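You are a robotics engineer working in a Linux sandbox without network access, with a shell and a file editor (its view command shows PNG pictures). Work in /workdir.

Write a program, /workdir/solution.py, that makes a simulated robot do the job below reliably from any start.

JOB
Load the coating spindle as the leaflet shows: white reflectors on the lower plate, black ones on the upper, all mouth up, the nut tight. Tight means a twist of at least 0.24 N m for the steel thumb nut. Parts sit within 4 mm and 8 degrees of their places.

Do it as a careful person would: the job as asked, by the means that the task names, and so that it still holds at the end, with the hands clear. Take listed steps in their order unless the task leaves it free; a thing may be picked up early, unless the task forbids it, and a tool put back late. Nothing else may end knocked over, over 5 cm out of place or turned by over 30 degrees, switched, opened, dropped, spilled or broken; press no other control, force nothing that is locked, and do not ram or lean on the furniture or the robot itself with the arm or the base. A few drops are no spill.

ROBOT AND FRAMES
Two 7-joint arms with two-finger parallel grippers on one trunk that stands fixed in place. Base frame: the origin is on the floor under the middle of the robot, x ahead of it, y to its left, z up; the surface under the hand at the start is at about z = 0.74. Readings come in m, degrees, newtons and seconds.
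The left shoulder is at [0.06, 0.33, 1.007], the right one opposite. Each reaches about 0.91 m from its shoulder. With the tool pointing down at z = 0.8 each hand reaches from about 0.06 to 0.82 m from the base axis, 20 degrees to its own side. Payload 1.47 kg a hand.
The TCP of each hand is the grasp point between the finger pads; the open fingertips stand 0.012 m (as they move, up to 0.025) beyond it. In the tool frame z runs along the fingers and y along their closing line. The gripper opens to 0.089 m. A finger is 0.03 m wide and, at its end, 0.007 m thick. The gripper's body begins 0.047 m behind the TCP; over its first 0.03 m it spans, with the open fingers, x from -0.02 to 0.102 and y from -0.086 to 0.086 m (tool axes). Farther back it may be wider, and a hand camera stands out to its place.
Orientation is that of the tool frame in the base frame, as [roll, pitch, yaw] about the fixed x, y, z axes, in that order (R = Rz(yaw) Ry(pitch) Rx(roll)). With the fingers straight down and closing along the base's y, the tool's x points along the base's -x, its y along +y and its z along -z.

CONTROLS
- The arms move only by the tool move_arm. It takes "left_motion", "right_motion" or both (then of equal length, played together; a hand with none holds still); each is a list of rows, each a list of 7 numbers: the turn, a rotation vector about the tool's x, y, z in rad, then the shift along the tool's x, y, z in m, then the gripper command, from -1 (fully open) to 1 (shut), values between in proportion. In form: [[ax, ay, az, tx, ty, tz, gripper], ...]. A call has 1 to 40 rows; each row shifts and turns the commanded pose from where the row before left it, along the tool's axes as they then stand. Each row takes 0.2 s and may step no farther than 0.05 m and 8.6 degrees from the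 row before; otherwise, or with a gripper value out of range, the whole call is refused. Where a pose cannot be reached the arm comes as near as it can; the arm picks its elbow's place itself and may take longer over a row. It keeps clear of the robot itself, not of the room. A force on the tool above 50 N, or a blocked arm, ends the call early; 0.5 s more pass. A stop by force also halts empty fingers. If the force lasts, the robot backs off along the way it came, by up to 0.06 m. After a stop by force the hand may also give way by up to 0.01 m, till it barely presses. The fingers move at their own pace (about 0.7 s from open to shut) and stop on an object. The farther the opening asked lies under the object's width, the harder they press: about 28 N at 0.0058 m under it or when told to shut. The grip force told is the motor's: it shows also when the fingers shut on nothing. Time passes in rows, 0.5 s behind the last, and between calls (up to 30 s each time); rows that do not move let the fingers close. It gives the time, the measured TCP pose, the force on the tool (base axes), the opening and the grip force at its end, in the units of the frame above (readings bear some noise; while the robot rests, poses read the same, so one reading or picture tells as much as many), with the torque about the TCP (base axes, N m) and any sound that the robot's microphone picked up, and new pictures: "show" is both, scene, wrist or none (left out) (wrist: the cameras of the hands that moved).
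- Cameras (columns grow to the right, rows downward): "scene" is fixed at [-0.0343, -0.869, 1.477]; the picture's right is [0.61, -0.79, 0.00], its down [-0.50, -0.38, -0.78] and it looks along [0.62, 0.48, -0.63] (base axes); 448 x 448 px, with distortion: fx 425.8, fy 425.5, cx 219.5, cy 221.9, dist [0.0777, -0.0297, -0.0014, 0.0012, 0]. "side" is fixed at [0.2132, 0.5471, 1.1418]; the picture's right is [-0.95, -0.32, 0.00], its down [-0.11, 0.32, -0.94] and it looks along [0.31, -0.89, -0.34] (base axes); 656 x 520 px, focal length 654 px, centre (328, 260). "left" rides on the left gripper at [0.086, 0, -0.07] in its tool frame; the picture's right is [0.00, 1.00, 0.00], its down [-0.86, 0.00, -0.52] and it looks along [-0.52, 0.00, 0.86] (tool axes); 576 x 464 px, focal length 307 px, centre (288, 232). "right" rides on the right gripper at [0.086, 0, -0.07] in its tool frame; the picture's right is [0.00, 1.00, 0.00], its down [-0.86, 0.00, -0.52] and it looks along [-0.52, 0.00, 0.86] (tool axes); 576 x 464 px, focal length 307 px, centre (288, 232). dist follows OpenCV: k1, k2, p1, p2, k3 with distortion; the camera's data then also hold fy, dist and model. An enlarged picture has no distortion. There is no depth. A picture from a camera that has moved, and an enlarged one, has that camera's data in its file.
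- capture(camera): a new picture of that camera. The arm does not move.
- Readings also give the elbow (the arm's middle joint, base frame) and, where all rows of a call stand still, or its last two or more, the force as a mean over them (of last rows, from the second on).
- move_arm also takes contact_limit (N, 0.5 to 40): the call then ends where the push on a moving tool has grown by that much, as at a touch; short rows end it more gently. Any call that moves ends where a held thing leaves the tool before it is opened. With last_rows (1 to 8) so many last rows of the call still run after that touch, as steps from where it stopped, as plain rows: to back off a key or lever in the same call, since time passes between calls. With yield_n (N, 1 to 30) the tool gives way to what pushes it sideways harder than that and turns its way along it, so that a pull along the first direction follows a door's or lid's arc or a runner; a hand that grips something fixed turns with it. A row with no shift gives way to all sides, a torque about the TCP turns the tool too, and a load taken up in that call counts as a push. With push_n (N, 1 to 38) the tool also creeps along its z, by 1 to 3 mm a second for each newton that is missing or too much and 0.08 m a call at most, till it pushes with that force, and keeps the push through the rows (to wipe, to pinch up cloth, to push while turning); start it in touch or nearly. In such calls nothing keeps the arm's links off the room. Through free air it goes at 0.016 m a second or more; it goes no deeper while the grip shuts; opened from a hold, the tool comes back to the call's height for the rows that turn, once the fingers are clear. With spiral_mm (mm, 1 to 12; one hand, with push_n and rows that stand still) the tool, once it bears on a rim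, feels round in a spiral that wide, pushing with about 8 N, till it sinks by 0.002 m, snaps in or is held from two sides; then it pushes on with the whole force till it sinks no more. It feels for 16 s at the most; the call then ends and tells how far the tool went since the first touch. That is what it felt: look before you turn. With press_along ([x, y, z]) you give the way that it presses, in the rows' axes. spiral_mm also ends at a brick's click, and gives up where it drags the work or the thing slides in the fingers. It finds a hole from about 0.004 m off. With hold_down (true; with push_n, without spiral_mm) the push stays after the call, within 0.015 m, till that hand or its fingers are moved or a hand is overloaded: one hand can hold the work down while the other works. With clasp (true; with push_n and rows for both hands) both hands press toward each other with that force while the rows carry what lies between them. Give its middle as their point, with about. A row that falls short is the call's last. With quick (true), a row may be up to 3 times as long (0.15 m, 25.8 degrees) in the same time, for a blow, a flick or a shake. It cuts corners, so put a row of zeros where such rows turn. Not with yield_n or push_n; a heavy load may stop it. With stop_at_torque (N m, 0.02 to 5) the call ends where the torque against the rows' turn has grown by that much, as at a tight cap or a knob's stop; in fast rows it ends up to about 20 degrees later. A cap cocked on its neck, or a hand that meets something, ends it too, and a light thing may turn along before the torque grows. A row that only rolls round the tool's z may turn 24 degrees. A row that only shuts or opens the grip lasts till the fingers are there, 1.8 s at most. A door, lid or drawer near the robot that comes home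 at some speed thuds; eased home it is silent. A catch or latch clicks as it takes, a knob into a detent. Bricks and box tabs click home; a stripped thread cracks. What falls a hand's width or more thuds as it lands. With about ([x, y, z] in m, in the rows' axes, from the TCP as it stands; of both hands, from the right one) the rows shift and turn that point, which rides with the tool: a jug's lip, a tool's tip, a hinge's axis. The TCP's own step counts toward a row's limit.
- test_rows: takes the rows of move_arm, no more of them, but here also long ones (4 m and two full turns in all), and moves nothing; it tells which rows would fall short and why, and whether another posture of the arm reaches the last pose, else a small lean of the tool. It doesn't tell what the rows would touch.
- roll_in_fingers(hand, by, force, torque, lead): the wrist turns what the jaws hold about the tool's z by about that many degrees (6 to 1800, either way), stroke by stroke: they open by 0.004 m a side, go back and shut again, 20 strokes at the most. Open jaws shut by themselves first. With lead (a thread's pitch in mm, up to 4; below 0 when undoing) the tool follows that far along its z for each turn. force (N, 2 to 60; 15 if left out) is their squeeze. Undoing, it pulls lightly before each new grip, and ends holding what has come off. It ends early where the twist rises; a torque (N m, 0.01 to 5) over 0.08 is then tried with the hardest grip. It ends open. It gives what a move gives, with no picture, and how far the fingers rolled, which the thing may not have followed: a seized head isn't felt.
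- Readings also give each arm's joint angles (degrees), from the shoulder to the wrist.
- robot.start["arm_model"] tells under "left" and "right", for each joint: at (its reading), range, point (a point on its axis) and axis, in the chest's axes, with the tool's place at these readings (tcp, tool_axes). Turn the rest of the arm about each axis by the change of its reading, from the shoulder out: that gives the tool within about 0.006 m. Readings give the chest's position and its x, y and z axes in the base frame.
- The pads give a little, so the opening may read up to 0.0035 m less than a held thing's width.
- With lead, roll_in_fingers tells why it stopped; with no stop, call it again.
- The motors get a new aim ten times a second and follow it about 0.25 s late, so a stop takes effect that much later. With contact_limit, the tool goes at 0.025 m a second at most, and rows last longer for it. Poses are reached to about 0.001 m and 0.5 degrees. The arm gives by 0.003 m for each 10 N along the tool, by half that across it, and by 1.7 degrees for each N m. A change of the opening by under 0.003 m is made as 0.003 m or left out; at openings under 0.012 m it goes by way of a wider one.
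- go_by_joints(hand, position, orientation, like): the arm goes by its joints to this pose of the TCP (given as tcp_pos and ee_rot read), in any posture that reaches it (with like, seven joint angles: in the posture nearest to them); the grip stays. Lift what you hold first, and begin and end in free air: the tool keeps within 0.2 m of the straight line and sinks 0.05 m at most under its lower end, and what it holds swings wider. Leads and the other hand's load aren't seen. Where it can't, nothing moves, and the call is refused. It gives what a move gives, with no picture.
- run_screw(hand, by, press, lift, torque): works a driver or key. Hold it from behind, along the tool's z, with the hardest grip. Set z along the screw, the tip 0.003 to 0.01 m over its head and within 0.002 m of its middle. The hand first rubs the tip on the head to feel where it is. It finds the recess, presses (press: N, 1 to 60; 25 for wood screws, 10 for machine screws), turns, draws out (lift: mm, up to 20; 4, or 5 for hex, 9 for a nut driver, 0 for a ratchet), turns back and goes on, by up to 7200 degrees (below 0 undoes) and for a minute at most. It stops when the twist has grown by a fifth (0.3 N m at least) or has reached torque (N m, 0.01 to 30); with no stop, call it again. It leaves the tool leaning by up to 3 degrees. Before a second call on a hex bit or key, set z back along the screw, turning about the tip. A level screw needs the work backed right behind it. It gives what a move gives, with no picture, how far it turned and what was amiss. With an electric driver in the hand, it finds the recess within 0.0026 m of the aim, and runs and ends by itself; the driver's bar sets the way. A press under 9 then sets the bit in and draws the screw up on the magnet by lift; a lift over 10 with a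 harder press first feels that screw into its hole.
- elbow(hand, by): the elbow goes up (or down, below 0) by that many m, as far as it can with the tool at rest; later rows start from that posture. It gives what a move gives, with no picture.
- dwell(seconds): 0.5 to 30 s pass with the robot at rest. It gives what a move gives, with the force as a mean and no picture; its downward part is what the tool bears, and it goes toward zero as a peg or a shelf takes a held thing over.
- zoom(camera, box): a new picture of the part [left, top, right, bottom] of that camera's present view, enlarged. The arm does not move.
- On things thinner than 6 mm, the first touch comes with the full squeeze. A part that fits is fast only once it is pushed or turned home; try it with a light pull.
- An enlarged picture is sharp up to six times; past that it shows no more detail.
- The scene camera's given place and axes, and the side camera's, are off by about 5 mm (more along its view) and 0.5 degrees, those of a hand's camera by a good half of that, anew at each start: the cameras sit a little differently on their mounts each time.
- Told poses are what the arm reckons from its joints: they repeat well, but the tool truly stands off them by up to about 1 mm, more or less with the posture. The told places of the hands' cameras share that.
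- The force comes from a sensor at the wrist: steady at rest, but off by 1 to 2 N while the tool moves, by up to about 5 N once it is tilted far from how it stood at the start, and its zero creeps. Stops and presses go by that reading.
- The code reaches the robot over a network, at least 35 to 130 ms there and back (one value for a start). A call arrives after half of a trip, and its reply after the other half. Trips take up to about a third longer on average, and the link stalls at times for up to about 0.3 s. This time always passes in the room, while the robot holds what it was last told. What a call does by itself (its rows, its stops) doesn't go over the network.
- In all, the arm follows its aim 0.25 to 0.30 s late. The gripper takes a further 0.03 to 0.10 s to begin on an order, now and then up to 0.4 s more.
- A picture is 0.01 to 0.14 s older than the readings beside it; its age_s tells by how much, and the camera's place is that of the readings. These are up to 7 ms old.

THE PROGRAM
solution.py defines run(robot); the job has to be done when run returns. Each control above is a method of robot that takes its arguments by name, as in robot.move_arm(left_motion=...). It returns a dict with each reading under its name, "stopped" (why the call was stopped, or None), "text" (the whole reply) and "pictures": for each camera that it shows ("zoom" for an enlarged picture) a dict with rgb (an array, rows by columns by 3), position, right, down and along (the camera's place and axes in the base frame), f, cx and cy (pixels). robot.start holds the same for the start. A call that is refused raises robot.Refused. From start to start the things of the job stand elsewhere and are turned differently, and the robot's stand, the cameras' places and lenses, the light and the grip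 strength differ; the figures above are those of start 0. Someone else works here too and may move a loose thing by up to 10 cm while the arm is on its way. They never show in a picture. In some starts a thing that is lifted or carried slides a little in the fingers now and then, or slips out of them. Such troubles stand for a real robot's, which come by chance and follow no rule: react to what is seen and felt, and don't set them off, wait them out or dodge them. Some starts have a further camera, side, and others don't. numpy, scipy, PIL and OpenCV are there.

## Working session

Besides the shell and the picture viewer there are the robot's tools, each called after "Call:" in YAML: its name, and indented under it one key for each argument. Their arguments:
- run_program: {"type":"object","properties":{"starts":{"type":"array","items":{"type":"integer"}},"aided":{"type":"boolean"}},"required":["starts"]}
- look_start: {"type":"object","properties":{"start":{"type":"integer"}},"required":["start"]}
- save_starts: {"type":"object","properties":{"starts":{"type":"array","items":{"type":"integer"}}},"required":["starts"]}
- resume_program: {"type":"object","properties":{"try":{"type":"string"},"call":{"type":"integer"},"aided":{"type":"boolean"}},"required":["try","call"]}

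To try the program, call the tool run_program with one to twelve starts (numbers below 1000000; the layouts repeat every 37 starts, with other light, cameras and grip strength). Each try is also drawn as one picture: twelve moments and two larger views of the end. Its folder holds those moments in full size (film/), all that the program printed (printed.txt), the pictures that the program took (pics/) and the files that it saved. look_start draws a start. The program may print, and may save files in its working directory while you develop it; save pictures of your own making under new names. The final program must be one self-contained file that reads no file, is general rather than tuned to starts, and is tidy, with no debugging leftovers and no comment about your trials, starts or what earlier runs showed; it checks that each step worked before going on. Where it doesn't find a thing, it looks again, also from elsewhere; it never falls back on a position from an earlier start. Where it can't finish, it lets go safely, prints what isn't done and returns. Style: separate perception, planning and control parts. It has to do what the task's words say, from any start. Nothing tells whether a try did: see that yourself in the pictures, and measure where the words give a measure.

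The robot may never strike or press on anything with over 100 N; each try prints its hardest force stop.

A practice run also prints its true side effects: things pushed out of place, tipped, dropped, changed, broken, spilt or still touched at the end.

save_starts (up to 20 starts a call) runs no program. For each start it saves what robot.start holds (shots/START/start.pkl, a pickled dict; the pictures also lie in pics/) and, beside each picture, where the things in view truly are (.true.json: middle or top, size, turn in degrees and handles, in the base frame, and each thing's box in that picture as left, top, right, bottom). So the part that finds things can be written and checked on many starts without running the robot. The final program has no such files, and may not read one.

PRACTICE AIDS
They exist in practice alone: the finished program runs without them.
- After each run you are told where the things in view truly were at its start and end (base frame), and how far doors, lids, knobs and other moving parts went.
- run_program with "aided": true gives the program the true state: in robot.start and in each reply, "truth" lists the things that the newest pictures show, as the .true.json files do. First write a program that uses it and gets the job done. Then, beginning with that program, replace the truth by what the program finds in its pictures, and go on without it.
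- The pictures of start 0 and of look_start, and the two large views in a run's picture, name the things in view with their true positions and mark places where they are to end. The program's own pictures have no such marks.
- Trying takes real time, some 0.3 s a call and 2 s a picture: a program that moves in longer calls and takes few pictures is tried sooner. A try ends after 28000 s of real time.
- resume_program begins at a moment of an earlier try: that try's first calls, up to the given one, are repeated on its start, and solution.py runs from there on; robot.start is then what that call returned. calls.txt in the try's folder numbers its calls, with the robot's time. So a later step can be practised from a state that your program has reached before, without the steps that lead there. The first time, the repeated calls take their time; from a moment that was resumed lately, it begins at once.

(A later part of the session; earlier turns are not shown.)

```bash
cd /workdir && cat src/b_view.py src/b2_spot.py
```

```text
# ====================================================================================== perception

@dataclass
class Camera:
    """A pinhole camera on a hand. Pixel (0, 0) is the middle of the first pixel."""
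    pose: Frame
    f: float
    centre: np.ndarray
    size: np.ndarray
    hand: Hand

    def project(self, points):
        local = self.pose.local(points)
        return self.f * local[..., :2] / np.maximum(local[..., 2:], MM) + self.centre

    def scale(self, point):
        """Pixels to the metre at that point."""
        return self.f / max(self.pose.local(point)[2], 0.02)

    def normals(self, points, tangents):
        step = self.project(points + 0.1 * MM * tangents) - self.project(points)
        return step[:, ::-1] * [1, -1] / (np.linalg.norm(step, axis=1, keepdims=True) + 1e-9)

    def shows(self, points, border=3):
        """Which points lie inside the picture and not behind the fingers."""
        pixels = self.project(points)
        inside = ((pixels > border) & (pixels < self.size - 1 - border)).all(1)
        return inside & ~self.hand.hides(points, self.pose.p)


class View(Camera):
    """A picture, with the camera that took it."""

    def __init__(self, picture, hand, mount_error):
        self.rgb = np.asarray(picture["rgb"], np.uint8)
        axes = Rotation.from_matrix(np.c_[picture["right"], picture["down"], picture["along"]]).as_matrix()
        self.told = Frame(np.array(picture["position"]), axes)
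        super().__init__(self.told @ ORIGIN.nudged(mount_error), picture["f"],
                         np.array([picture["cx"], picture["cy"]]) - 0.5, np.array(self.rgb.shape[1::-1]), hand)
        self.table_colour = np.median(self.rgb[:self.size[1] * 5 // 8:4, ::4].reshape(-1, 3), axis=0)
        self.gradients = {}

    def shrunk(self, factor):
        view = copy(self)
        view.rgb, view.gradients = cv2.resize(self.rgb, None, fx=factor, fy=factor, interpolation=cv2.INTER_AREA), {}
        view.f, view.centre, view.size = self.f * factor, (self.centre + 0.5) * factor - 0.5, np.array(view.rgb.shape[1::-1])
        return view

    def colours(self, grid, blur):
        """The picture's colours at a grid of points."""
        return cv2.remap(cv2.GaussianBlur(self.rgb.astype(np.float32), (0, 0), blur), self.project(grid).astype(np.float32),
                         None, cv2.INTER_LINEAR, borderMode=cv2.BORDER_REPLICATE)

    def edge_strength(self, pixels, normals, blur, levelled=False):
        """The change of colour across the normals: in units of the grain, or levelled to 0..1."""
        if blur not in self.gradients:
            smooth = cv2.GaussianBlur(np.sqrt(self.rgb.astype(np.float32)), (0, 0), blur)
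            dx, dy = cv2.Sobel(smooth, -1, 1, 0), cv2.Sobel(smooth, -1, 0, 1)
            grain = np.percentile(np.linalg.norm(dx[::3, ::3], axis=2), 40) + 0.03 / blur
            strongest = cv2.dilate(np.sqrt((dx * dx + dy * dy).sum(2)), np.ones((5, 5)))
            self.gradients[blur] = dx / grain, dy / grain, strongest / grain
        dx, dy, strongest = (cv2.remap(image, pixels.astype(np.float32), None, cv2.INTER_LINEAR)
                             for image in self.gradients[blur])
        strength = np.linalg.norm(dx * normals[..., :1] + dy * normals[..., 1:], axis=-1)
        return (strength / (strongest + 3)) ** 2 if levelled else strength

    def tint(self, points):
        """The colour at the points against the table's, in logarithms: brightness and yellowness."""
        pixels = self.project(points[self.shows(points)]).round().astype(int)
        if len(pixels) < len(points) / 3:
            return np.nan, np.nan
        colour = np.log((np.median(self.rgb[pixels[:, 1], pixels[:, 0]], axis=0) + 6) / (self.table_colour + 6))
        return colour.mean(), colour[0] - colour[2]


def visible_edges(view, shape, pose):
    """The shape's edge points that the view shows, in the shape's frame, and the edges' normals in the picture."""
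    points, tangents = shape.edges(pose.local(view.pose.p))
    shown = view.shows(pose.apply(points))
    return points[shown], view.normals(pose.apply(points[shown]), tangents[shown] @ pose.R.T)


@dataclass
class EdgeMatch:
    """Edge points of a shape, and where one view shows them."""
    view: View
    points: np.ndarray
    pixels: np.ndarray
    normals: np.ndarray
    weights: np.ndarray
    sought: int

    def misses(self, pose):
        """How far, in millimetres, the shape's edges at that pose lie from those in the picture."""
        off = ((self.view.project(pose.apply(self.points)) - self.pixels) * self.normals).sum(1)
        return off / self.view.scale(pose.p) / MM


def match_edges(view, shape, pose, reach):
    """For each visible edge point, the nearest clear edge of the picture within reach of it."""
    points, normals = visible_edges(view, shape, pose)
    pixels, span = view.project(pose.apply(points)), max(reach * view.scale(pose.p), 1.5)
    offsets = np.linspace(-span, span, 21)
    if not len(points):
        return EdgeMatch(view, points, pixels, normals, np.zeros(0), 0)
    strength = view.edge_strength(pixels[:, None] + offsets[:, None] * normals[:, None], normals[:, None],
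                                  0.9 if span < 7 else 1.6)
    left, mid, right = strength[:, :-2], strength[:, 1:-1], strength[:, 2:]
    peaks = np.where((mid > left) & (mid >= right), mid * np.exp(-(offsets[1:-1] / span) ** 2), 0)
    rows, best = np.arange(len(points)), peaks.argmax(1)
    left, mid, right = left[rows, best], mid[rows, best], right[rows, best]
    found = (peaks[rows, best] > 0) & (mid > 3)
    offset = offsets[best + 1] + 0.05 * span * (left - right) / np.minimum(left - 2 * mid + right, -1e-6)
    pixels = pixels + offset[:, None] * normals
    return EdgeMatch(view, points[found], pixels[found], normals[found], (mid / (mid + 8))[found], len(points))


@dataclass
class Fit:
    """A shape's pose as measured, and how well the picture bears out its visible edges, from 0 to 1."""
    pose: Frame
    score: float
    seen: int


def best_shift(view, shape, pose, reach, axes=np.eye(3)):
    """The pose, shifted within reach along the first two axes, at which most edges meet the picture's."""
    points, normals = visible_edges(view, shape, pose)
    if not len(points):
        return pose, 0.0
    span = reach * view.scale(pose.p)
    steps = np.linspace(-reach, reach, 2 * int(np.clip(span, 3, 14)) + 1)
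    shifts = np.stack(np.meshgrid(steps, steps), -1).reshape(-1, 2) @ axes[:, :2].T
    pixels = view.project(pose.apply(points) + shifts[:, None])
    score = view.edge_strength(pixels, normals, 0.9 if span < 16 else 1.6, levelled=True).mean(1)
    return pose.shifted(shifts[score.argmax()]), score.max()


def edge_score(view, shape, pose):
    """How well the picture shows the shape's visible edges at that pose, from 0 to 1."""
    points, normals = visible_edges(view, shape, pose)
    if not len(points):
        return 0.0
    slack = np.linspace(-0.2 * MM, 0.2 * MM, 7)[:, None, None] * view.scale(pose.p)
    pixels = view.project(pose.apply(points)) + slack * normals
    return float(view.edge_strength(pixels, normals, 0.9, levelled=True).max(0).mean())


def best_yaw(view, shape, pose, reach):
    """The same for a shape with a square's symmetry, which may be turned any way."""
    turned = [Frame(pose.p, pose.R @ turn("z", yaw)) for yaw in range(-45, 45, 3)]
    return max((best_shift(view, shape, each, reach) for each in turned), key=lambda found: found[1])


def fit_shape(views, shape, guess, doubt, reach=1.2 * MM, axes=np.eye(3)):
    """Moves the shape from the guess onto the pictures' edges.

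    doubt is how far off the guess may be: three shifts along the axes and three turns about them.
    """
    def moved(x):
        return guess.nudged(np.r_[axes @ (x * doubt)[:3], axes @ (x * doubt)[3:]])

    def misses_at(x):
        return np.concatenate([match.misses(moved(x)) for match in matches])

    x = np.zeros(6)
    for width in np.geomspace(reach, 0.5 * MM, 4 + int(reach / MM / 2)):
        matches = [match_edges(view, shape, moved(x), width) for view in views]
        weights = np.concatenate([match.weights for match in matches])
        for _ in range(3):
            misses = misses_at(x)
            slopes = np.array([misses_at(x + step) - misses for step in 1e-3 * np.eye(6)]) / 1e-3
            trust = 10 * weights / (1 + (misses / (0.5 * width / MM)) ** 2) ** 2
            x = x - np.linalg.solve(slopes * trust @ slopes.T + np.eye(6), slopes * trust @ misses + x)
    return Fit(moved(x), np.mean([edge_score(view, shape, moved(x)) for view in views]), sum(m.sought for m in matches))


def flatten(view, z, cell):
    """The picture laid flat on the level plane at height z: its grid, its colours and where it shows."""
    eye = view.pose.p
    span = min(1.2 * (eye[2] - z) + 0.05, 0.4)
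    steps = np.arange(-span, span, cell)
    grid = np.stack(np.meshgrid(eye[0] + steps, eye[1] + steps, [z]), -1)[:, :, 0]
    colours = view.colours(grid, max(0.45 * cell * view.f / (eye[2] - z), 0.5))
    coarse = grid[::4, ::4]
    shown = view.shows(coarse.reshape(-1, 3)).reshape(coarse.shape[:2]).astype(np.uint8)
    return grid, colours, cv2.resize(shown, grid.shape[1::-1], interpolation=cv2.INTER_NEAREST) > 0


def edge_moments(colours, shown, grains):
    """The products of a picture's gradients (xx, yy, xy), levelled where they pass that many times the grain."""
    smooth = cv2.GaussianBlur(np.sqrt(colours), (0, 0), 0.8)
    dx, dy = cv2.Sobel(smooth, -1, 1, 0), cv2.Sobel(smooth, -1, 0, 1)
    xx, yy, xy = (dx * dx).sum(2), (dy * dy).sum(2), (dx * dy).sum(2)
    return np.array([xx, yy, xy]) * shown / (xx + yy + grains * (np.median((xx + yy)[shown]) + 0.003))


def find_circles(view, radius, z):
    """The middles of what may be level circles of that radius and height."""
    cell = max(0.8 * MM, radius / 32)
    grid, colours, shown = flatten(view, z, cell)
    if shown.sum() < 100:
        return []
    xx, yy, xy = edge_moments(colours, shown, 6)
    u, v = np.meshgrid(*[np.arange(-int(radius / cell) - 2, int(radius / cell) + 3)] * 2)
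    rim = np.exp(-(np.hypot(u, v) - radius / cell) ** 2)
    rim, angle = rim / rim.sum(), 2 * np.arctan2(v, u)

    def gather(image, kernel):
        return cv2.filter2D(image.astype(np.float32), -1, kernel, borderType=cv2.BORDER_CONSTANT)

    score = gather(xx - yy, rim * np.cos(angle)) + gather(2 * xy, rim * np.sin(angle))
    score /= np.maximum(gather(shown, rim), 0.75)
    peaks = (score > 0.45) & (score == cv2.dilate(score, np.ones((11, 11))))
    return list(grid[peaks])


def looks_like(view, kind, pose):
    """Whether the colours at that place suit the kind."""
    def tint(radius, z):
        return view.tint(pose.apply(circle(radius, z)[0] * MM))

    if kind is SPINDLE:
        return tint(40, 16)[1] < -0.18
    if kind is PLATE:
        pegs = view.tint(pose.apply((PEGS[:, None] + circle(4, 9)[0] * MM).reshape(-1, 3)))
        return pegs[1] > 0.5 and abs(tint(30, 13)[1]) < 0.35
    if kind is SPACER:
        return tint(10.2, 22)[1] > 0.45 and tint(15, 22)[1] < 0.6 * tint(10.2, 22)[1]
    if kind is RING:
        return min(tint(8, 10)[1], tint(14.5, 10)[1]) > 0.6
    if kind is BLACK:
        return tint(20, 33)[0] < -0.68
    if kind is WHITE:
        return tint(20, 33)[0] >= -0.68 and abs(tint(20, 33)[1]) < 0.35
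    top, hole = tint(9, 14), tint(2, 14)
    return abs(top[1]) < 0.35 and top[0] > -0.9 and hole[0] < top[0] - 0.15


UPRIGHT = np.array([5 * MM, 5 * MM, 0.01 * MM, 1e-5, 1e-5, 0.1])


def fit_upright(view, kind, place):
    """A part of that kind standing near that place."""
    pose, _ = best_shift(view, kind.shape, Frame(place), 6 * MM)
    if kind is PLATE:
        pose, _ = best_yaw(view, kind.shape, pose, 1.5 * MM)
    return fit_shape([view], kind.shape, pose, UPRIGHT)


def fit_shaft(view, guess, reach):
    """The spindle's pose, from the tip of its shaft and the top of its square."""
    corners = [guess.shifted(reach / 2 * np.array([x, y, 0])) for x in (-1, 1) for y in (-1, 1)]
    pose, _ = max((best_shift(view, SHAFT, corner, reach / 2) for corner in corners), key=lambda found: found[1])
    pose, _ = best_yaw(view, SHAFT, pose, 0.6 * MM)
    return fit_shape([view], SHAFT, pose, np.array([2 * MM, 2 * MM, 1.5 * MM, 1e-5, 1e-5, 0.1]), 0.7 * MM)


def fit_mark(view, shape, guess):
    """A peg or the shaft's tip, whose place is roughly known."""
    pose, _ = best_shift(view, shape, guess, (4 if shape is PEG else 1.5) * MM)
    return fit_shape([view], shape, pose, UPRIGHT, 0.6 * MM)


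def fit_on_shaft(views, plate):
    """The pose of a loaded plate, which may have turned in the play of its hole, from its pegs and what sits on them."""
    def likeness(pose):
        return sum(max(edge_score(view, shape, Frame(peg)) for shape in (PEG, REFLECTOR))
                   for peg in pose.apply(PEGS) for view in views)

    return max((Frame(plate.p, turn("z", plate.yaw + yaw)) for yaw in np.arange(-12, 12.1, 0.75)), key=likeness)


def fit_held(view, kind, guess):
    """The pose of the part in the fingers, which is roughly known."""
    view.hand = replace(view.hand, held=None)
    pose, _ = best_shift(view, kind.shape, guess, 2.5 * MM)
    doubt = np.array([2 * MM, 2 * MM, 2 * MM, 0.02, 0.05, 0.02])
    return fit_shape([view], kind.shape, pose, doubt, 1.0 * MM, view.hand.pose.R)


def find_held(view, kind, guess):
    """The rough pose of a part that may have slid far along the pads, or swung between them."""
    view.hand = replace(view.hand, held=None)
    axes, pinch = view.hand.pose.R, Frame(np.array([0, 0, kind.shape.height - 5 * MM]))
    swung = [(guess @ pinch).nudged(np.r_[0, 0, 0, np.radians(angle) * axes[:, 1]]) @ pinch.inverse()
             for angle in range(-24, 25, 4)]
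    pose, _ = max((best_shift(view, kind.shape, each, 12 * MM, axes[:, ::2]) for each in swung), key=lambda found: found[1])
    return best_yaw(view, kind.shape, pose, 1.5 * MM)[0] if kind is PLATE else pose


def fit_on_thread(view, seat):
    """The nut, somewhere between the shaft's tip and its seat."""
    along_shaft = np.c_[UP, 0.1 * view.pose.R[:, 0]]
    pose, _ = best_shift(view, NUT.shape, seat.shifted(4 * MM * UP), 6 * MM, along_shaft)
    return fit_shape([view], NUT.shape, pose, np.array([0.3 * MM, 0.3 * MM, 3 * MM, 1e-5, 1e-5, 1e-5]), 0.8 * MM)


def in_plain_view(view, scene, kind, place):
    """Whether most of the outline of such a part would show, standing there."""
    outline = place + circle(*kind.outline)[0][::3] * MM
    shown = view.shows(outline)
    return shown.mean() > 0.75 and (shown & ~scene.hides(outline, view.pose.p, scene.fixtures() + scene.strays())).mean() > 0.75


def spot_parts(view, scene, kinds=KINDS[1:]):
    """The parts that stand upright on the table in this view."""
    found = []
    for kind in kinds:
        radius, height = np.array(kind.outline) * MM
        for middle in find_circles(view, radius, scene.table + height):
            place = middle - height * UP
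            if scene.is_free(place) and in_plain_view(view, scene, kind, place):
                fit = fit_upright(view, kind, place)
                if fit.score > (0.2 if kind is SPINDLE else 0.34) and looks_like(view, kind, fit.pose):
                    found.append(Part(kind, fit.pose, fit.score))
    kept = []
    for part in sorted(found, key=lambda each: -each.score):
        if not any(part.overlaps(other) for other in kept):
            kept.append(part)
    return kept


def update_scene(scene, view):
    """Brings the parts that stand on the table up to date with a view."""
    strays = scene.strays()
    spotted = [new for new in spot_parts(view, scene) if not any(new.overlaps(stray) for stray in strays)]
    for part in scene.changed(without=strays).loose:
        again = [new for new in spotted if new.kind is part.kind and new.distance(part.pose.p) < 12 * MM]
        if again:
            spotted.remove(again[0])
            part.pose, part.score = again[0].pose, max(part.score, again[0].score)
            part.sightings.append(Sighting.of(view, part.pose.p + part.kind.outline[1] * MM * UP))
        elif in_plain_view(view, scene, part.kind, part.pose.p):
            fit = fit_upright(view, part.kind, part.pose.p)
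            if fit.score < 0.28 or any(new.overlaps(part) and new.score > fit.score for new in spotted):
                scene.remove(part)
                dbg('   GONE', part.kind.name, part.pose.p * 1000, fit.score) #DBG
    for new in spotted:
        if all(new.score > old.score for old in scene.loose if old.overlaps(new)):
            new.sightings.append(Sighting.of(view, new.pose.p + new.kind.outline[1] * MM * UP))
            dbg('   NEW', new.kind.name, new.pose.p * 1000, new.score, [old.kind.name for old in scene.loose if old.overlaps(new)]) #DBG
            scene.loose = [old for old in scene.loose if not old.overlaps(new)] + [new]
    for part in sorted(scene.loose, key=lambda each: each.score):
        if part.score < 0.42 and scene.count(part.kind) > part.kind.count:
            scene.remove(part)
            dbg('   SURPLUS', part.kind.name, part.pose.p * 1000, part.score) #DBG


def find_seated(view, kind, seat):
    """The part of that kind, if the view shows one on that seat."""
    fit = fit_upright(view, kind, seat.p)
    dbg_view(view, "seated " + kind.name, [(kind.shape, fit.pose, (0, 0, 255))]) #DBG
    dbg("   seated", rel(fit.pose, seat)[:3], fit.pose.yaw, fit.score, fit.seen) #DBG
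    seated = fit.score > 0.33 and fit.seen > 40 and np.linalg.norm(fit.pose.p - seat.p) < 3 * MM
    return Part(kind, fit.pose) if seated else None


def find_leaflet(views, table):
    """The middle of the leaflet's white lower edge, with x pointing behind it; None if it isn't seen."""
    cell = 2 * MM
    grid = np.stack(np.meshgrid(np.arange(0.4, 1.15, cell), np.arange(-1.0, 0.6, cell), [table]), -1)[:, :, 0]
    steps, counts = np.zeros(grid.shape[:2], np.float32), np.zeros(grid.shape[:2], np.float32)
    for view in views:
        shown = view.shows(grid[::4, ::4].reshape(-1, 3), 12).reshape(grid[::4, ::4].shape[:2]).astype(np.uint8)
        shown = cv2.resize(shown, grid.shape[1::-1], interpolation=cv2.INTER_NEAREST)
        white = cv2.remap(np.log(view.rgb.min(2) + np.float32(6)), view.project(grid).astype(np.float32), None,
                          cv2.INTER_LINEAR)
        white = np.pad(white, ((0, 0), (6, 2)), mode="edge")
        beyond, before = np.maximum(white[:, 7:-1], white[:, 8:]), np.maximum(white[:, 4:-4], white[:, :-8])
        steps += shown * (np.clip(beyond - before, 0, 0.25) / 0.25 - 0.3)
        counts += shown
    steps /= np.maximum(counts, 1)
    best, leaflet = 0.35, None
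    for yaw in np.arange(-20, 20.1, 0.5):
        half = (LEAFLET_WIDTH / 2 / cell * toward(yaw + 90)[:2]).round().astype(int)
        line = cv2.line(np.zeros((241, 241), np.float32), tuple(120 - half), tuple(120 + half), 1)
        score = cv2.filter2D(steps, -1, line / line.sum(), borderType=cv2.BORDER_CONSTANT)
        if score.max() > best:
            best, leaflet = score.max(), Frame(grid.reshape(-1, 3)[score.argmax()], turn("z", yaw))
    return leaflet


@dataclass
class Sighting:
    """Where a camera, at its told pose, saw a point at a known height."""
    told: Frame
    slope: np.ndarray
    height: float
    doubt: float

    @classmethod
    def of(cls, view, point, height=None):
        local = view.pose.local(point)
        return cls(view.told, local[:2] / local[2], height or point[2], np.hypot(0.25 / view.f, 0.08 * MM / local[2]))


def calibrate(parts):
    """How the camera sits off its told place, from parts seen from several sides; also sets their places."""
    marks = [(i, sighting) for i, part in enumerate(parts) for sighting in part.sightings]
    if not marks:
        return np.zeros(6)
    index = np.array([i for i, _ in marks])
    eyes, axes = np.array([s.told.p for _, s in marks]), np.array([s.told.R for _, s in marks])
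    slopes, heights, doubts = (np.array([getattr(s, name) for _, s in marks]) for name in ("slope", "height", "doubt"))
    station = np.unique(eyes.round(3), axis=0, return_inverse=True)[1].ravel()
    places = np.array([part.pose.p[:2] for part in parts])
    mount_doubt = np.r_[[3 * MM] * 3, [np.radians(0.4)] * 3]

    def unpack(x):
        shifts, arm_errors = np.split(x[7:], [2 * len(parts)])
        return x[:6] * mount_doubt, x[6] * MM, shifts.reshape(-1, 2) * 0.02, arm_errors.reshape(-1, 3) * 0.4 * MM

    def misses(x):
        mount, rise, shifts, arm_errors = unpack(x)
        points = np.c_[(places + shifts)[index], heights + rise]
        local = ORIGIN.nudged(mount).local(np.einsum("ni,nij->nj", points - eyes - arm_errors[station], axes))
        off = ((local[:, :2] / local[:, 2:] - slopes) / doubts[:, None]).ravel()
        return np.r_[2 * np.sign(off) * np.sqrt(np.log1p((off / 2) ** 2)), x]

    mount, _, shifts, _ = unpack(least_squares(misses, np.zeros(7 + 2 * len(parts) + 3 * (station.max() + 1))).x)
    for part, place in zip(parts, places + shifts):
        part.pose = Frame(np.r_[place, part.pose.p[2]], part.pose.R)
    return mount
```

```bash
cd /workdir && cat src/b3_stray.py src/c_kin.py src/e_arm.py
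```

```text
def odd_places(views, scene):
    """Places of the table where the views show corners and curves of something unknown, the clearest first."""
    cell, (x, y, _) = 1.25 * MM, scene.spindle.pose.p
    grid = np.stack(np.meshgrid(x + np.arange(-0.39, 0.3, cell), y + np.arange(-0.55, 0.55, cell), [scene.table]), -1)[:, :, 0]
    coarse, unrest, counts = grid[2::4, 2::4], np.zeros(grid.shape[:2]), np.zeros(grid.shape[:2])
    for view in views:
        points = coarse.reshape(-1, 3)
        shown = view.shows(points)
        shown[shown] = ~scene.hides(points[shown], view.pose.p, scene.parts(), 4 * MM)
        shown = cv2.resize(shown.reshape(coarse.shape[:2]).astype(np.float32), grid.shape[1::-1]) > 0.99
        moments = edge_moments(view.colours(grid, 0.5), shown, 30)
        xx, yy, xy = (cv2.GaussianBlur(moment, (0, 0), 7) for moment in moments)
        unrest += shown * (xx + yy - np.hypot(xx - yy, 2 * xy))
        counts += shown
    unrest /= np.maximum(counts, 1)
    peaks = (unrest > 0.1) & (unrest == cv2.dilate(unrest, np.ones((61, 61))))
    return sorted(zip(unrest[peaks], grid[peaks]), key=lambda hint: -hint[0])


def unknown_edges(view, scene, directions=8):
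    """For each direction, how clearly the pixels show an edge across it that is none of a known part's; in percent."""
    pixels = np.stack(np.meshgrid(*map(np.arange, view.size)), -1)
    strength = np.array([view.edge_strength(pixels, toward(180 * i / directions)[:2], 0.9, levelled=True)
                         for i in range(directions)])
    known = np.zeros(pixels.shape[:2], np.uint8)
    for part in scene.parts():
        points, normals = visible_edges(view, part.kind.shape, part.pose)
        for pixel, along in zip(view.project(part.pose.apply(points)), normals[:, ::-1] * [1, -1]):
            along = along * 1.2 * MM * view.scale(part.pose.p)
            cv2.line(known, tuple((pixel - along).round().astype(int)), tuple((pixel + along).round().astype(int)), 1, 2)
    if scene.leaflet:
        corners = [(x, side * (LEAFLET_WIDTH / 2 + 0.01), z) for side in (-1, 1)
                   for x, z in ((-0.01, 0), (LEAFLET_DEPTH, 0), (LEAFLET_DEPTH / 2, LEAFLET_DEPTH / 2 * LEAFLET_SLOPE))]
        cv2.fillConvexPoly(known, cv2.convexHull(view.project(scene.leaflet.apply(corners)).astype(np.int32)), 1)
    strength = 100 * (strength - np.roll(strength, directions // 2, 0)) * (known == 0)
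    return np.array([cv2.dilate(image.astype(np.int16), np.ones((3, 3))) for image in strength])


@lru_cache(maxsize=None)
def edges_from(shape, slant):
    return shape.edges(shape.middle + 0.3 * turn("y", slant) @ UP)


def edge_pixels(view, shape, pose, directions):
    """Direction, row and column of each edge point that a round shape at that pose shows."""
    eye = pose.local(view.pose.p) - shape.middle
    points, tangents = edges_from(shape, 4 * round(np.degrees(np.arctan2(np.hypot(*eye[:2]), eye[2])) / 4))
    facing = Frame(pose.p, pose.R @ turn("z", bearing(eye)))
    x, y = view.normals(facing.apply(points), tangents @ facing.R.T).T
    columns, rows = view.project(facing.apply(points)).round().astype(int).T
    return (np.arctan2(y, x) / np.pi * directions).round().astype(int) % directions, rows, columns


def bearing_bonus(scene, kind, middles, under, lean):
    """Favours the middles at which a part of that lean rests on the table, and bans those where it would float."""
    bottoms = middles[:, 2] - kind.shape.depth(lean) - kind.shape.middle[2] * np.cos(np.radians(lean))
    on_table = (np.abs(bottoms - scene.table) < 4 * MM) & any(lean == rest for rest, _ in kind.rests)
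    on_things = (bottoms > scene.table - 4 * MM) & (bottoms < under + 4 * MM)
    return np.select([on_table, on_things], [0.02, 0], -np.inf)


def sweep(views, edges, scene, kind, middles):
    """Tries such a part every way up at each of the middles; gives the best place for each way up."""
    shape, centre, pad, found = kind.round_shape, middles.mean(0), 400, []
    under, lookups = scene.ground(middles, shape.radius), []
    for view, images in zip(views, edges):
        shifts = (view.project(middles) - view.project(centre)).round().astype(int)[:, ::-1]
        images = np.pad(images, ((0, 0), (pad, pad), (pad, pad)))
        windows = np.lib.stride_tricks.sliding_window_view(images, np.ptp(shifts, axis=0) + 1, (1, 2))
        lookups.append((view, windows, shifts.min(0) + pad, tuple((shifts - shifts.min(0)).T)))
    for lean in range(0, 181, 10):
        bonus = bearing_bonus(scene, kind, middles, under, lean)
        spins = np.linspace(0, 360, int(32 * np.sin(np.radians(lean))) + 1, endpoint=False)
        for spin in spins if bonus.max() >= 0 else ():
            pose, scores = Frame(centre, turn("yz", (lean, spin))) @ Frame(-shape.middle), bonus.copy()
            for view, windows, corner, shifts in lookups:
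                directions, rows, columns = edge_pixels(view, shape, pose, len(windows))
                sums = windows[directions, rows + corner[0], columns + corner[1]].sum(0, np.int16)
                scores += sums[shifts] / (100 * len(rows) * len(views))
            found.append(Part(kind, pose.shifted(middles[scores.argmax()] - centre), scores.max()))
    return found


def has_colour(views, kind, pose):
    body = pose.apply(0.8 * (kind.shape.points - kind.shape.middle) + kind.shape.middle)
    tints = [tint for view in views if np.isfinite(tint := view.tint(body)).all()]
    if not tints:
        return False
    brightness, yellowness = np.median(tints, axis=0)
    if kind in (SPACER, RING):
        return yellowness > 0.4
    return yellowness < 0.4 and (brightness < -0.35 if kind is BLACK else brightness > -0.7 or kind is not WHITE)


def fit_stray(views, kind, guess):
    """A part that may lie any way up, near the guess."""
    return fit_shape(views, kind.round_shape, guess, np.r_[[5 * MM] * 3, [0.15] * 3], kind.shape.radius / 8)


def spot_stray(views, scene, kind, places):
    """What looks most like such a part, any way up on the table or on other things near the places; or None."""
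    radius, reach, guesses = kind.shape.radius, 0.045, []
    coarse = [view.shrunk(min(18 / radius / view.scale(places[0]), 1)) for view in views]
    edges = [unknown_edges(view, scene) for view in coarse]
    level, upright = np.arange(-reach, reach, radius / 9), np.arange(0, 0.032, radius / 9)
    block = np.stack(np.meshgrid(level, level, upright), -1).reshape(-1, 3)
    for place in places:
        top = np.clip(scene.ground(place[None], reach + 0.01)[0], scene.table, scene.table + SHAFT.height)
        for height in np.arange(scene.table, top + min(radius, 0.03), 0.032):
            guesses += sweep(coarse, edges, scene, kind, np.r_[place[:2], height] + block)
    found = None
    for guess in sorted(guesses, key=lambda part: -part.score)[:8]:
        fit = fit_stray(views, kind, guess.pose)
        part = Part(kind, fit.pose, (guess.score + fit.score) / 2, sure=True)
        dbg("      stray", kind.name, guess.score, part.middle * 1000, part.pose.lean, bearing(part.pose.R[:, 2]), fit.score) #DBG
        known = any(np.linalg.norm(other.middle - part.middle) < 8 * MM for other in scene.parts())
        if fit.score > 0.25 and not known and has_colour(views, kind, fit.pose):
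            found = found if found and found.score > part.score else part
    if found and kind.reversible and found.pose.lean > 90:
        found.pose = found.pose @ Frame(kind.shape.height * UP, turn("y", 180))
    return found

class Kinematics:
    """One arm's joints. Every method works on a stack of joint vectors or poses."""

    def __init__(self, start, side):
        model = start["arm_model"][side]
        chest = Frame(np.array(start["chest position"]), np.array(start["chest axes"]).T)
        axes = np.array(model["axis"]) @ chest.R.T
        self.axes = axes / np.linalg.norm(axes, axis=1, keepdims=True)
        self.points = chest.apply(model["point"])
        self.zero = np.radians(model["at"])
        self.limits = np.radians(model["range"])
        tool = Rotation.from_matrix(np.array(model["tool_axes"]).T).as_matrix()
        self.tool = chest @ Frame(np.array(model["tcp"]), tool)
        self.shoulder = self.points[0]
        self.sense = np.sign(self.axes[0, 2])

    def forward(self, q):
        """The tool's places and axes, the Jacobians, and the points of the joints."""
        R, shift = np.tile(np.eye(3), (len(q), 1, 1)), np.zeros((len(q), 3))
        axes, points = [], []
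        for i in range(7):
            axes.append(R @ self.axes[i])
            points.append(R @ self.points[i] + shift)
            R = R @ Rotation.from_rotvec(np.outer(q[:, i] - self.zero[i], self.axes[i])).as_matrix()
            shift = points[-1] - R @ self.points[i]
        axes, points = np.stack(axes, 1), np.stack(points, 1)
        p = R @ self.tool.p + shift
        jacobian = np.concatenate([np.cross(axes, p[:, None] - points), axes], 2).transpose(0, 2, 1)
        return p, R @ self.tool.R, jacobian, points

    def slack(self, q):
        """Degrees left to the nearest joint limit or to the fully stretched elbow."""
        room = np.degrees(np.minimum(q - self.limits[:, 0], self.limits[:, 1] - q)).min(1)
        return np.minimum(room - 4, np.degrees(q[:, 3]) - 28)

    def upright(self, p, R):
        """The postures that reach these poses with the elbow up and the forearm little rolled, and which ones do."""
        out = p - 0.2 * R[:, :, 2] - self.shoulder
        radial = np.arctan2(out[:, 1], out[:, 0])
        heading = np.arctan2(R[:, 0, 1], -R[:, 1, 1])
        q = np.tile(np.radians([0.0, 25, 0, 95, 0, 55, 0]), (len(p), 1))
        q[:, 0] = self.sense * radial
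        q[:, 6] = self.sense * wrap(radial - heading, 2 * np.pi)
        for strength in [1.0] * 8 + [0.1] * 5 + [0.01] * 5 + [0.0] * 5:
            at, axes, jacobian, _ = self.forward(q)
            miss = np.hstack([p - at, Rotation.from_matrix(R @ axes.transpose(0, 2, 1)).as_rotvec()])
            pull, across = strength * np.array([0, 0, 0.02, 0, 0.002, 0, 0]), jacobian.transpose(0, 2, 1)
            damping = (2e-5 + 0.05 * (miss ** 2).sum(1))[:, None, None] * np.eye(7) + np.diag(pull)
            q = q + np.linalg.solve(across @ jacobian + damping, across @ miss[..., None] - (pull * q)[..., None])[..., 0]
        at, axes, _, _ = self.forward(q)
        reached = (np.linalg.norm(p - at, axis=1) < MM) & (np.abs(R - axes).max((1, 2)) < 0.01)
        return q, reached & (self.slack(q) > 0)


# ========================================================================================= control

class Trouble(Exception):
    """A step didn't go as planned; the job looks again and goes on from what it finds."""


class Arm:
    """One arm with its gripper and its camera."""

    def __init__(self, robot, side):
        self.robot, self.side = robot, side
        self.kinematics = Kinematics(robot.start, side)
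        self.planner = Planner(self.kinematics)
        self.mount_error = np.zeros(6)
        self.order = -1.0
        self.kind = self.width = self.in_hand = None
        self.note(robot.start)
        self.aim = self.pose
        self.lens = View(robot.start["pictures"][side], self.hand(), self.mount_error)
        self.mount = self.pose.inverse() @ self.lens.told

    def note(self, reply):
        def reading(name):
            return np.array(reply[f"{self.side}_{name}"], float)

        self.pose = Frame(reading("tcp_pos"), Rotation.from_euler("xyz", reading("ee_rot"), degrees=True).as_matrix())
        self.opening, self.moment = float(reading("width")), reading("moment")
        self.joints = np.radians(reading("joint angles"))

    def call(self, control, **arguments):
        try:
            reply = getattr(self.robot, control)(**arguments)
        except self.robot.Refused as refusal:
            raise Trouble(f"{control} was refused: {refusal}") from None
        if f"{self.side}_tcp_pos" in reply:
            self.note(reply)
        dbg_reply(self, reply) #DBG
        return reply

    def hand(self, pose=None):
        pose = pose or self.pose
        return Hand(pose, self.opening, Part(self.kind, pose @ self.in_hand) if self.kind else None)

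    def camera(self, pose=None):
        """The camera as it stands with the tool at that pose."""
        place = (pose or self.pose) @ self.mount @ ORIGIN.nudged(self.mount_error)
        return Camera(place, self.lens.f, self.lens.centre, self.lens.size, self.hand(pose))

    def look(self):
        picture = self.call("capture", camera=self.side)["pictures"][self.side]
        return View(picture, self.hand(), self.mount_error)

    def zoom(self, point, radius):
        """An enlarged picture of what lies within the radius of that point."""
        camera = self.camera()
        share = max(2 * radius * camera.scale(point) / camera.size[1], 1 / 6)
        if share > 0.8:
            return self.look()
        half = np.ceil(share * camera.size / 2)
        middle = np.clip(camera.project(point).round(), half, camera.size - half)
        box = np.r_[middle - half, middle + half].astype(int).tolist()
        picture = self.call("zoom", camera=self.side, box=box)["pictures"]["zoom"]
        return View(picture, self.hand(), self.mount_error)

    def run_rows(self, rows, **options):
        """Plays rows of six numbers with the present grip; tells why they were stopped, if they were."""
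        motion = [[*map(float, row), self.order] for row in rows]
        return self.call("move_arm", **{f"{self.side}_motion": motion}, **options)["stopped"]

    def play(self, goal, step, **options):
        """Leads the commanded pose straight to the goal; tells why the move was stopped, if it was."""
        start, stopped = self.aim, None
        count = int(max(np.linalg.norm(goal.p - start.p) / step, angle_between(goal, start) / 8)) + 1
        turning, shift = Rotation.from_matrix(start.R.T @ goal.R).as_rotvec() / count, start.local(goal.p) / count
        rows = [np.r_[turning, Rotation.from_rotvec(-i * turning).apply(shift)] for i in range(count)]
        while rows and not stopped:
            stopped, rows = self.run_rows(rows[:40], **options), rows[40:]
        self.aim = goal
        if stopped and "contact_limit" in options:
            way = goal.p - start.p
            self.aim = Frame(start.p + way * ((self.pose.p - start.p) @ way) / (way @ way + 1e-12), goal.R)
        elif stopped:
            self.aim = self.pose
        self.check_hold()
        return stopped

    def holds(self, width):
        return -4.5 * MM < self.opening - width < 2 * MM

    def check_hold(self):
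        if self.kind and not self.holds(self.width):
            kind, self.kind = self.kind, None
            raise Trouble(f"the {kind.name} has left the fingers")

    def move(self, goal, step=0.025):
        stopped = self.play(goal, step)
        if stopped or np.linalg.norm(self.pose.p - goal.p) > 4 * MM:
            dbg("   SHORT", rel(self.pose, goal), stopped) #DBG
            self.aim = self.pose
            raise Trouble(f"the arm was stopped: {stopped}" if stopped else "the arm falls short of its aim")

    def settle(self, goal):
        """Moves to the pose and works off the play of the joints."""
        self.move(goal, step=0.02)
        for _ in range(4):
            miss = goal.p - self.pose.p
            dbg("   settle", rel(self.pose, goal)) #DBG
            if np.hypot(*miss[:2]) < 0.5 * MM:
                return
            self.move(self.aim.shifted(0.6 * miss * [1, 1, 0]))

    def rise(self, by):
        self.move(self.aim.shifted(by * UP))

    def descend(self, height, beyond=0.0, way=UP):
        """Goes down slowly to that height and a little beyond, till something is in the way; tells if it got there."""
        before = np.inf
        while self.pose.p[2] < before - MM:
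            before = self.pose.p[2]
            goal = self.aim.shifted((height - beyond - self.aim.p[2]) * way)
            touched = self.play(goal, 0.005, contact_limit=6)
            dbg("   descend", bool(touched), (self.pose.p - goal.p - beyond * UP) * 1000, _LAST["ft_force"], _LAST["grip_force"], self.opening * 1000) #DBG
            if self.pose.p[2] < height + 1.5 * MM:
                return True
        return False

    def feel_for_hole(self):
        """Bears down lightly and feels round in a spiral till the held part sinks."""
        self.run_rows(np.zeros((5, 6)), push_n=8, spiral_mm=4, press_along=(-UP @ self.aim.R).tolist())
        self.aim = self.pose
        self.check_hold()

    def go_by_joints(self, pose, posture):
        """Goes to the pose in that posture; tells False if the robot finds no such way."""
        angles = Rotation.from_matrix(pose.R).as_euler("xyz", degrees=True)
        try:
            stopped = self.call("go_by_joints", hand=self.side, position=pose.p.tolist(), orientation=angles.tolist(),
                                like=np.degrees(posture).tolist())["stopped"]
        except Trouble:
            dbg("      REFUSED", np.degrees(self.joints).round(), np.degrees(posture).round(), pose.p * 1000, angles) #DBG
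            return False
        dbg("      leg", np.degrees(self.joints).round(), np.degrees(self.joints - posture).round()) #DBG
        self.aim = self.pose if stopped else pose
        self.check_hold()
        if stopped:
            raise Trouble(f"the arm was stopped: {stopped}")
        return True

    def travel(self, scene, goal):
        """Goes up, over all that stands in the way, and down to the goal.

        Joint moves keep the elbow up; a short straight move bridges any place where none will do.
        """
        route = self.planner.route(scene, self.hand(), goal, -self.kinematics.sense * np.degrees(self.joints[6]))
        if route is None:
            raise Trouble("no free way was found")
        dbg("   travel", len(route.p), "top", route.top * 1000, "to", goal.p * 1000, np.array(attitude(goal.R))) #DBG
        if route.p[0, 2] > self.pose.p[2] + 3 * MM:
            self.rise(route.p[0, 2] - self.aim.p[2])
        at, last = 0, len(route.p) - 1
        while at < last:
            ends = self.planner.leg_ends(scene, route, at, self.joints)
            reached = next((end for end in ends if self.go_by_joints(route.pose(end), route.q[end])), None)
            at = reached or min(at + 2, last)
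            if reached is None:
                dbg("      straight to", at) #DBG
                self.move(route.pose(at))
        if self.aim.p[2] > goal.p[2] + MM:
            self.move(goal)

    def order_opening(self, opening):
        self.kind, self.order = None, float(np.clip(1 - 2 * opening / FULL_OPENING, -1, 1))
        self.run_rows(np.zeros((1, 6)))

    def open_to(self, opening):
        for _ in range(3):
            self.order_opening(opening)
            if abs(self.opening - opening) < 3.5 * MM:
                return
        raise Trouble("the fingers don't go to the opening asked")

    def open_in_free_air(self, scene, opening):
        """Rises clear of everything before it sets the empty fingers to the opening."""
        if abs(self.opening - opening) > 1.5 * MM:
            lift = scene.lift_over_all(self.pose.apply(hand_points(round(self.opening, 3), opening)), 0.012)
            if lift > 0:
                self.rise(lift)
            self.open_to(opening)

    def grasp(self, part, width):
        """Shuts the fingers on the part, and checks that they have it."""
        self.width = width
        self.order_opening(width - 7 * MM)
        dbg("   grasp", part.kind.name, "w", self.opening * 1000, _LAST["grip_force"], _LAST["ft_force"]) #DBG
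        if not self.holds(width):
            self.release()
            raise Trouble(f"the fingers missed the {part.kind.name}")
        self.kind, self.in_hand = part.kind, self.pose.inverse() @ part.pose

    def release(self):
        self.open_to(self.width + CLEARANCE)

    def roll(self, by, twist):
        """Turns the nut between the fingers down its thread, and ends open; tells whether it came to a stop."""
        stopped = self.call("roll_in_fingers", hand=self.side, by=by, torque=twist, lead=THREAD_PITCH)["stopped"]
        self.kind, self.aim, self.order = None, self.pose, 1 - 2 * self.opening / FULL_OPENING
        return bool(stopped)

    def twist(self, enough):
        """Turns the hand clockwise in small steps till the twist on what it holds is enough; gives the most it felt."""
        most, self.order = 0.0, 1.0
        for _ in range(20):
            self.move(Frame(self.aim.p, turn("z", -1.5) @ self.aim.R))
            most = max(most, self.moment[2])
            dbg("   twist", self.moment) #DBG
            if most >= enough:
                break
        return most
```

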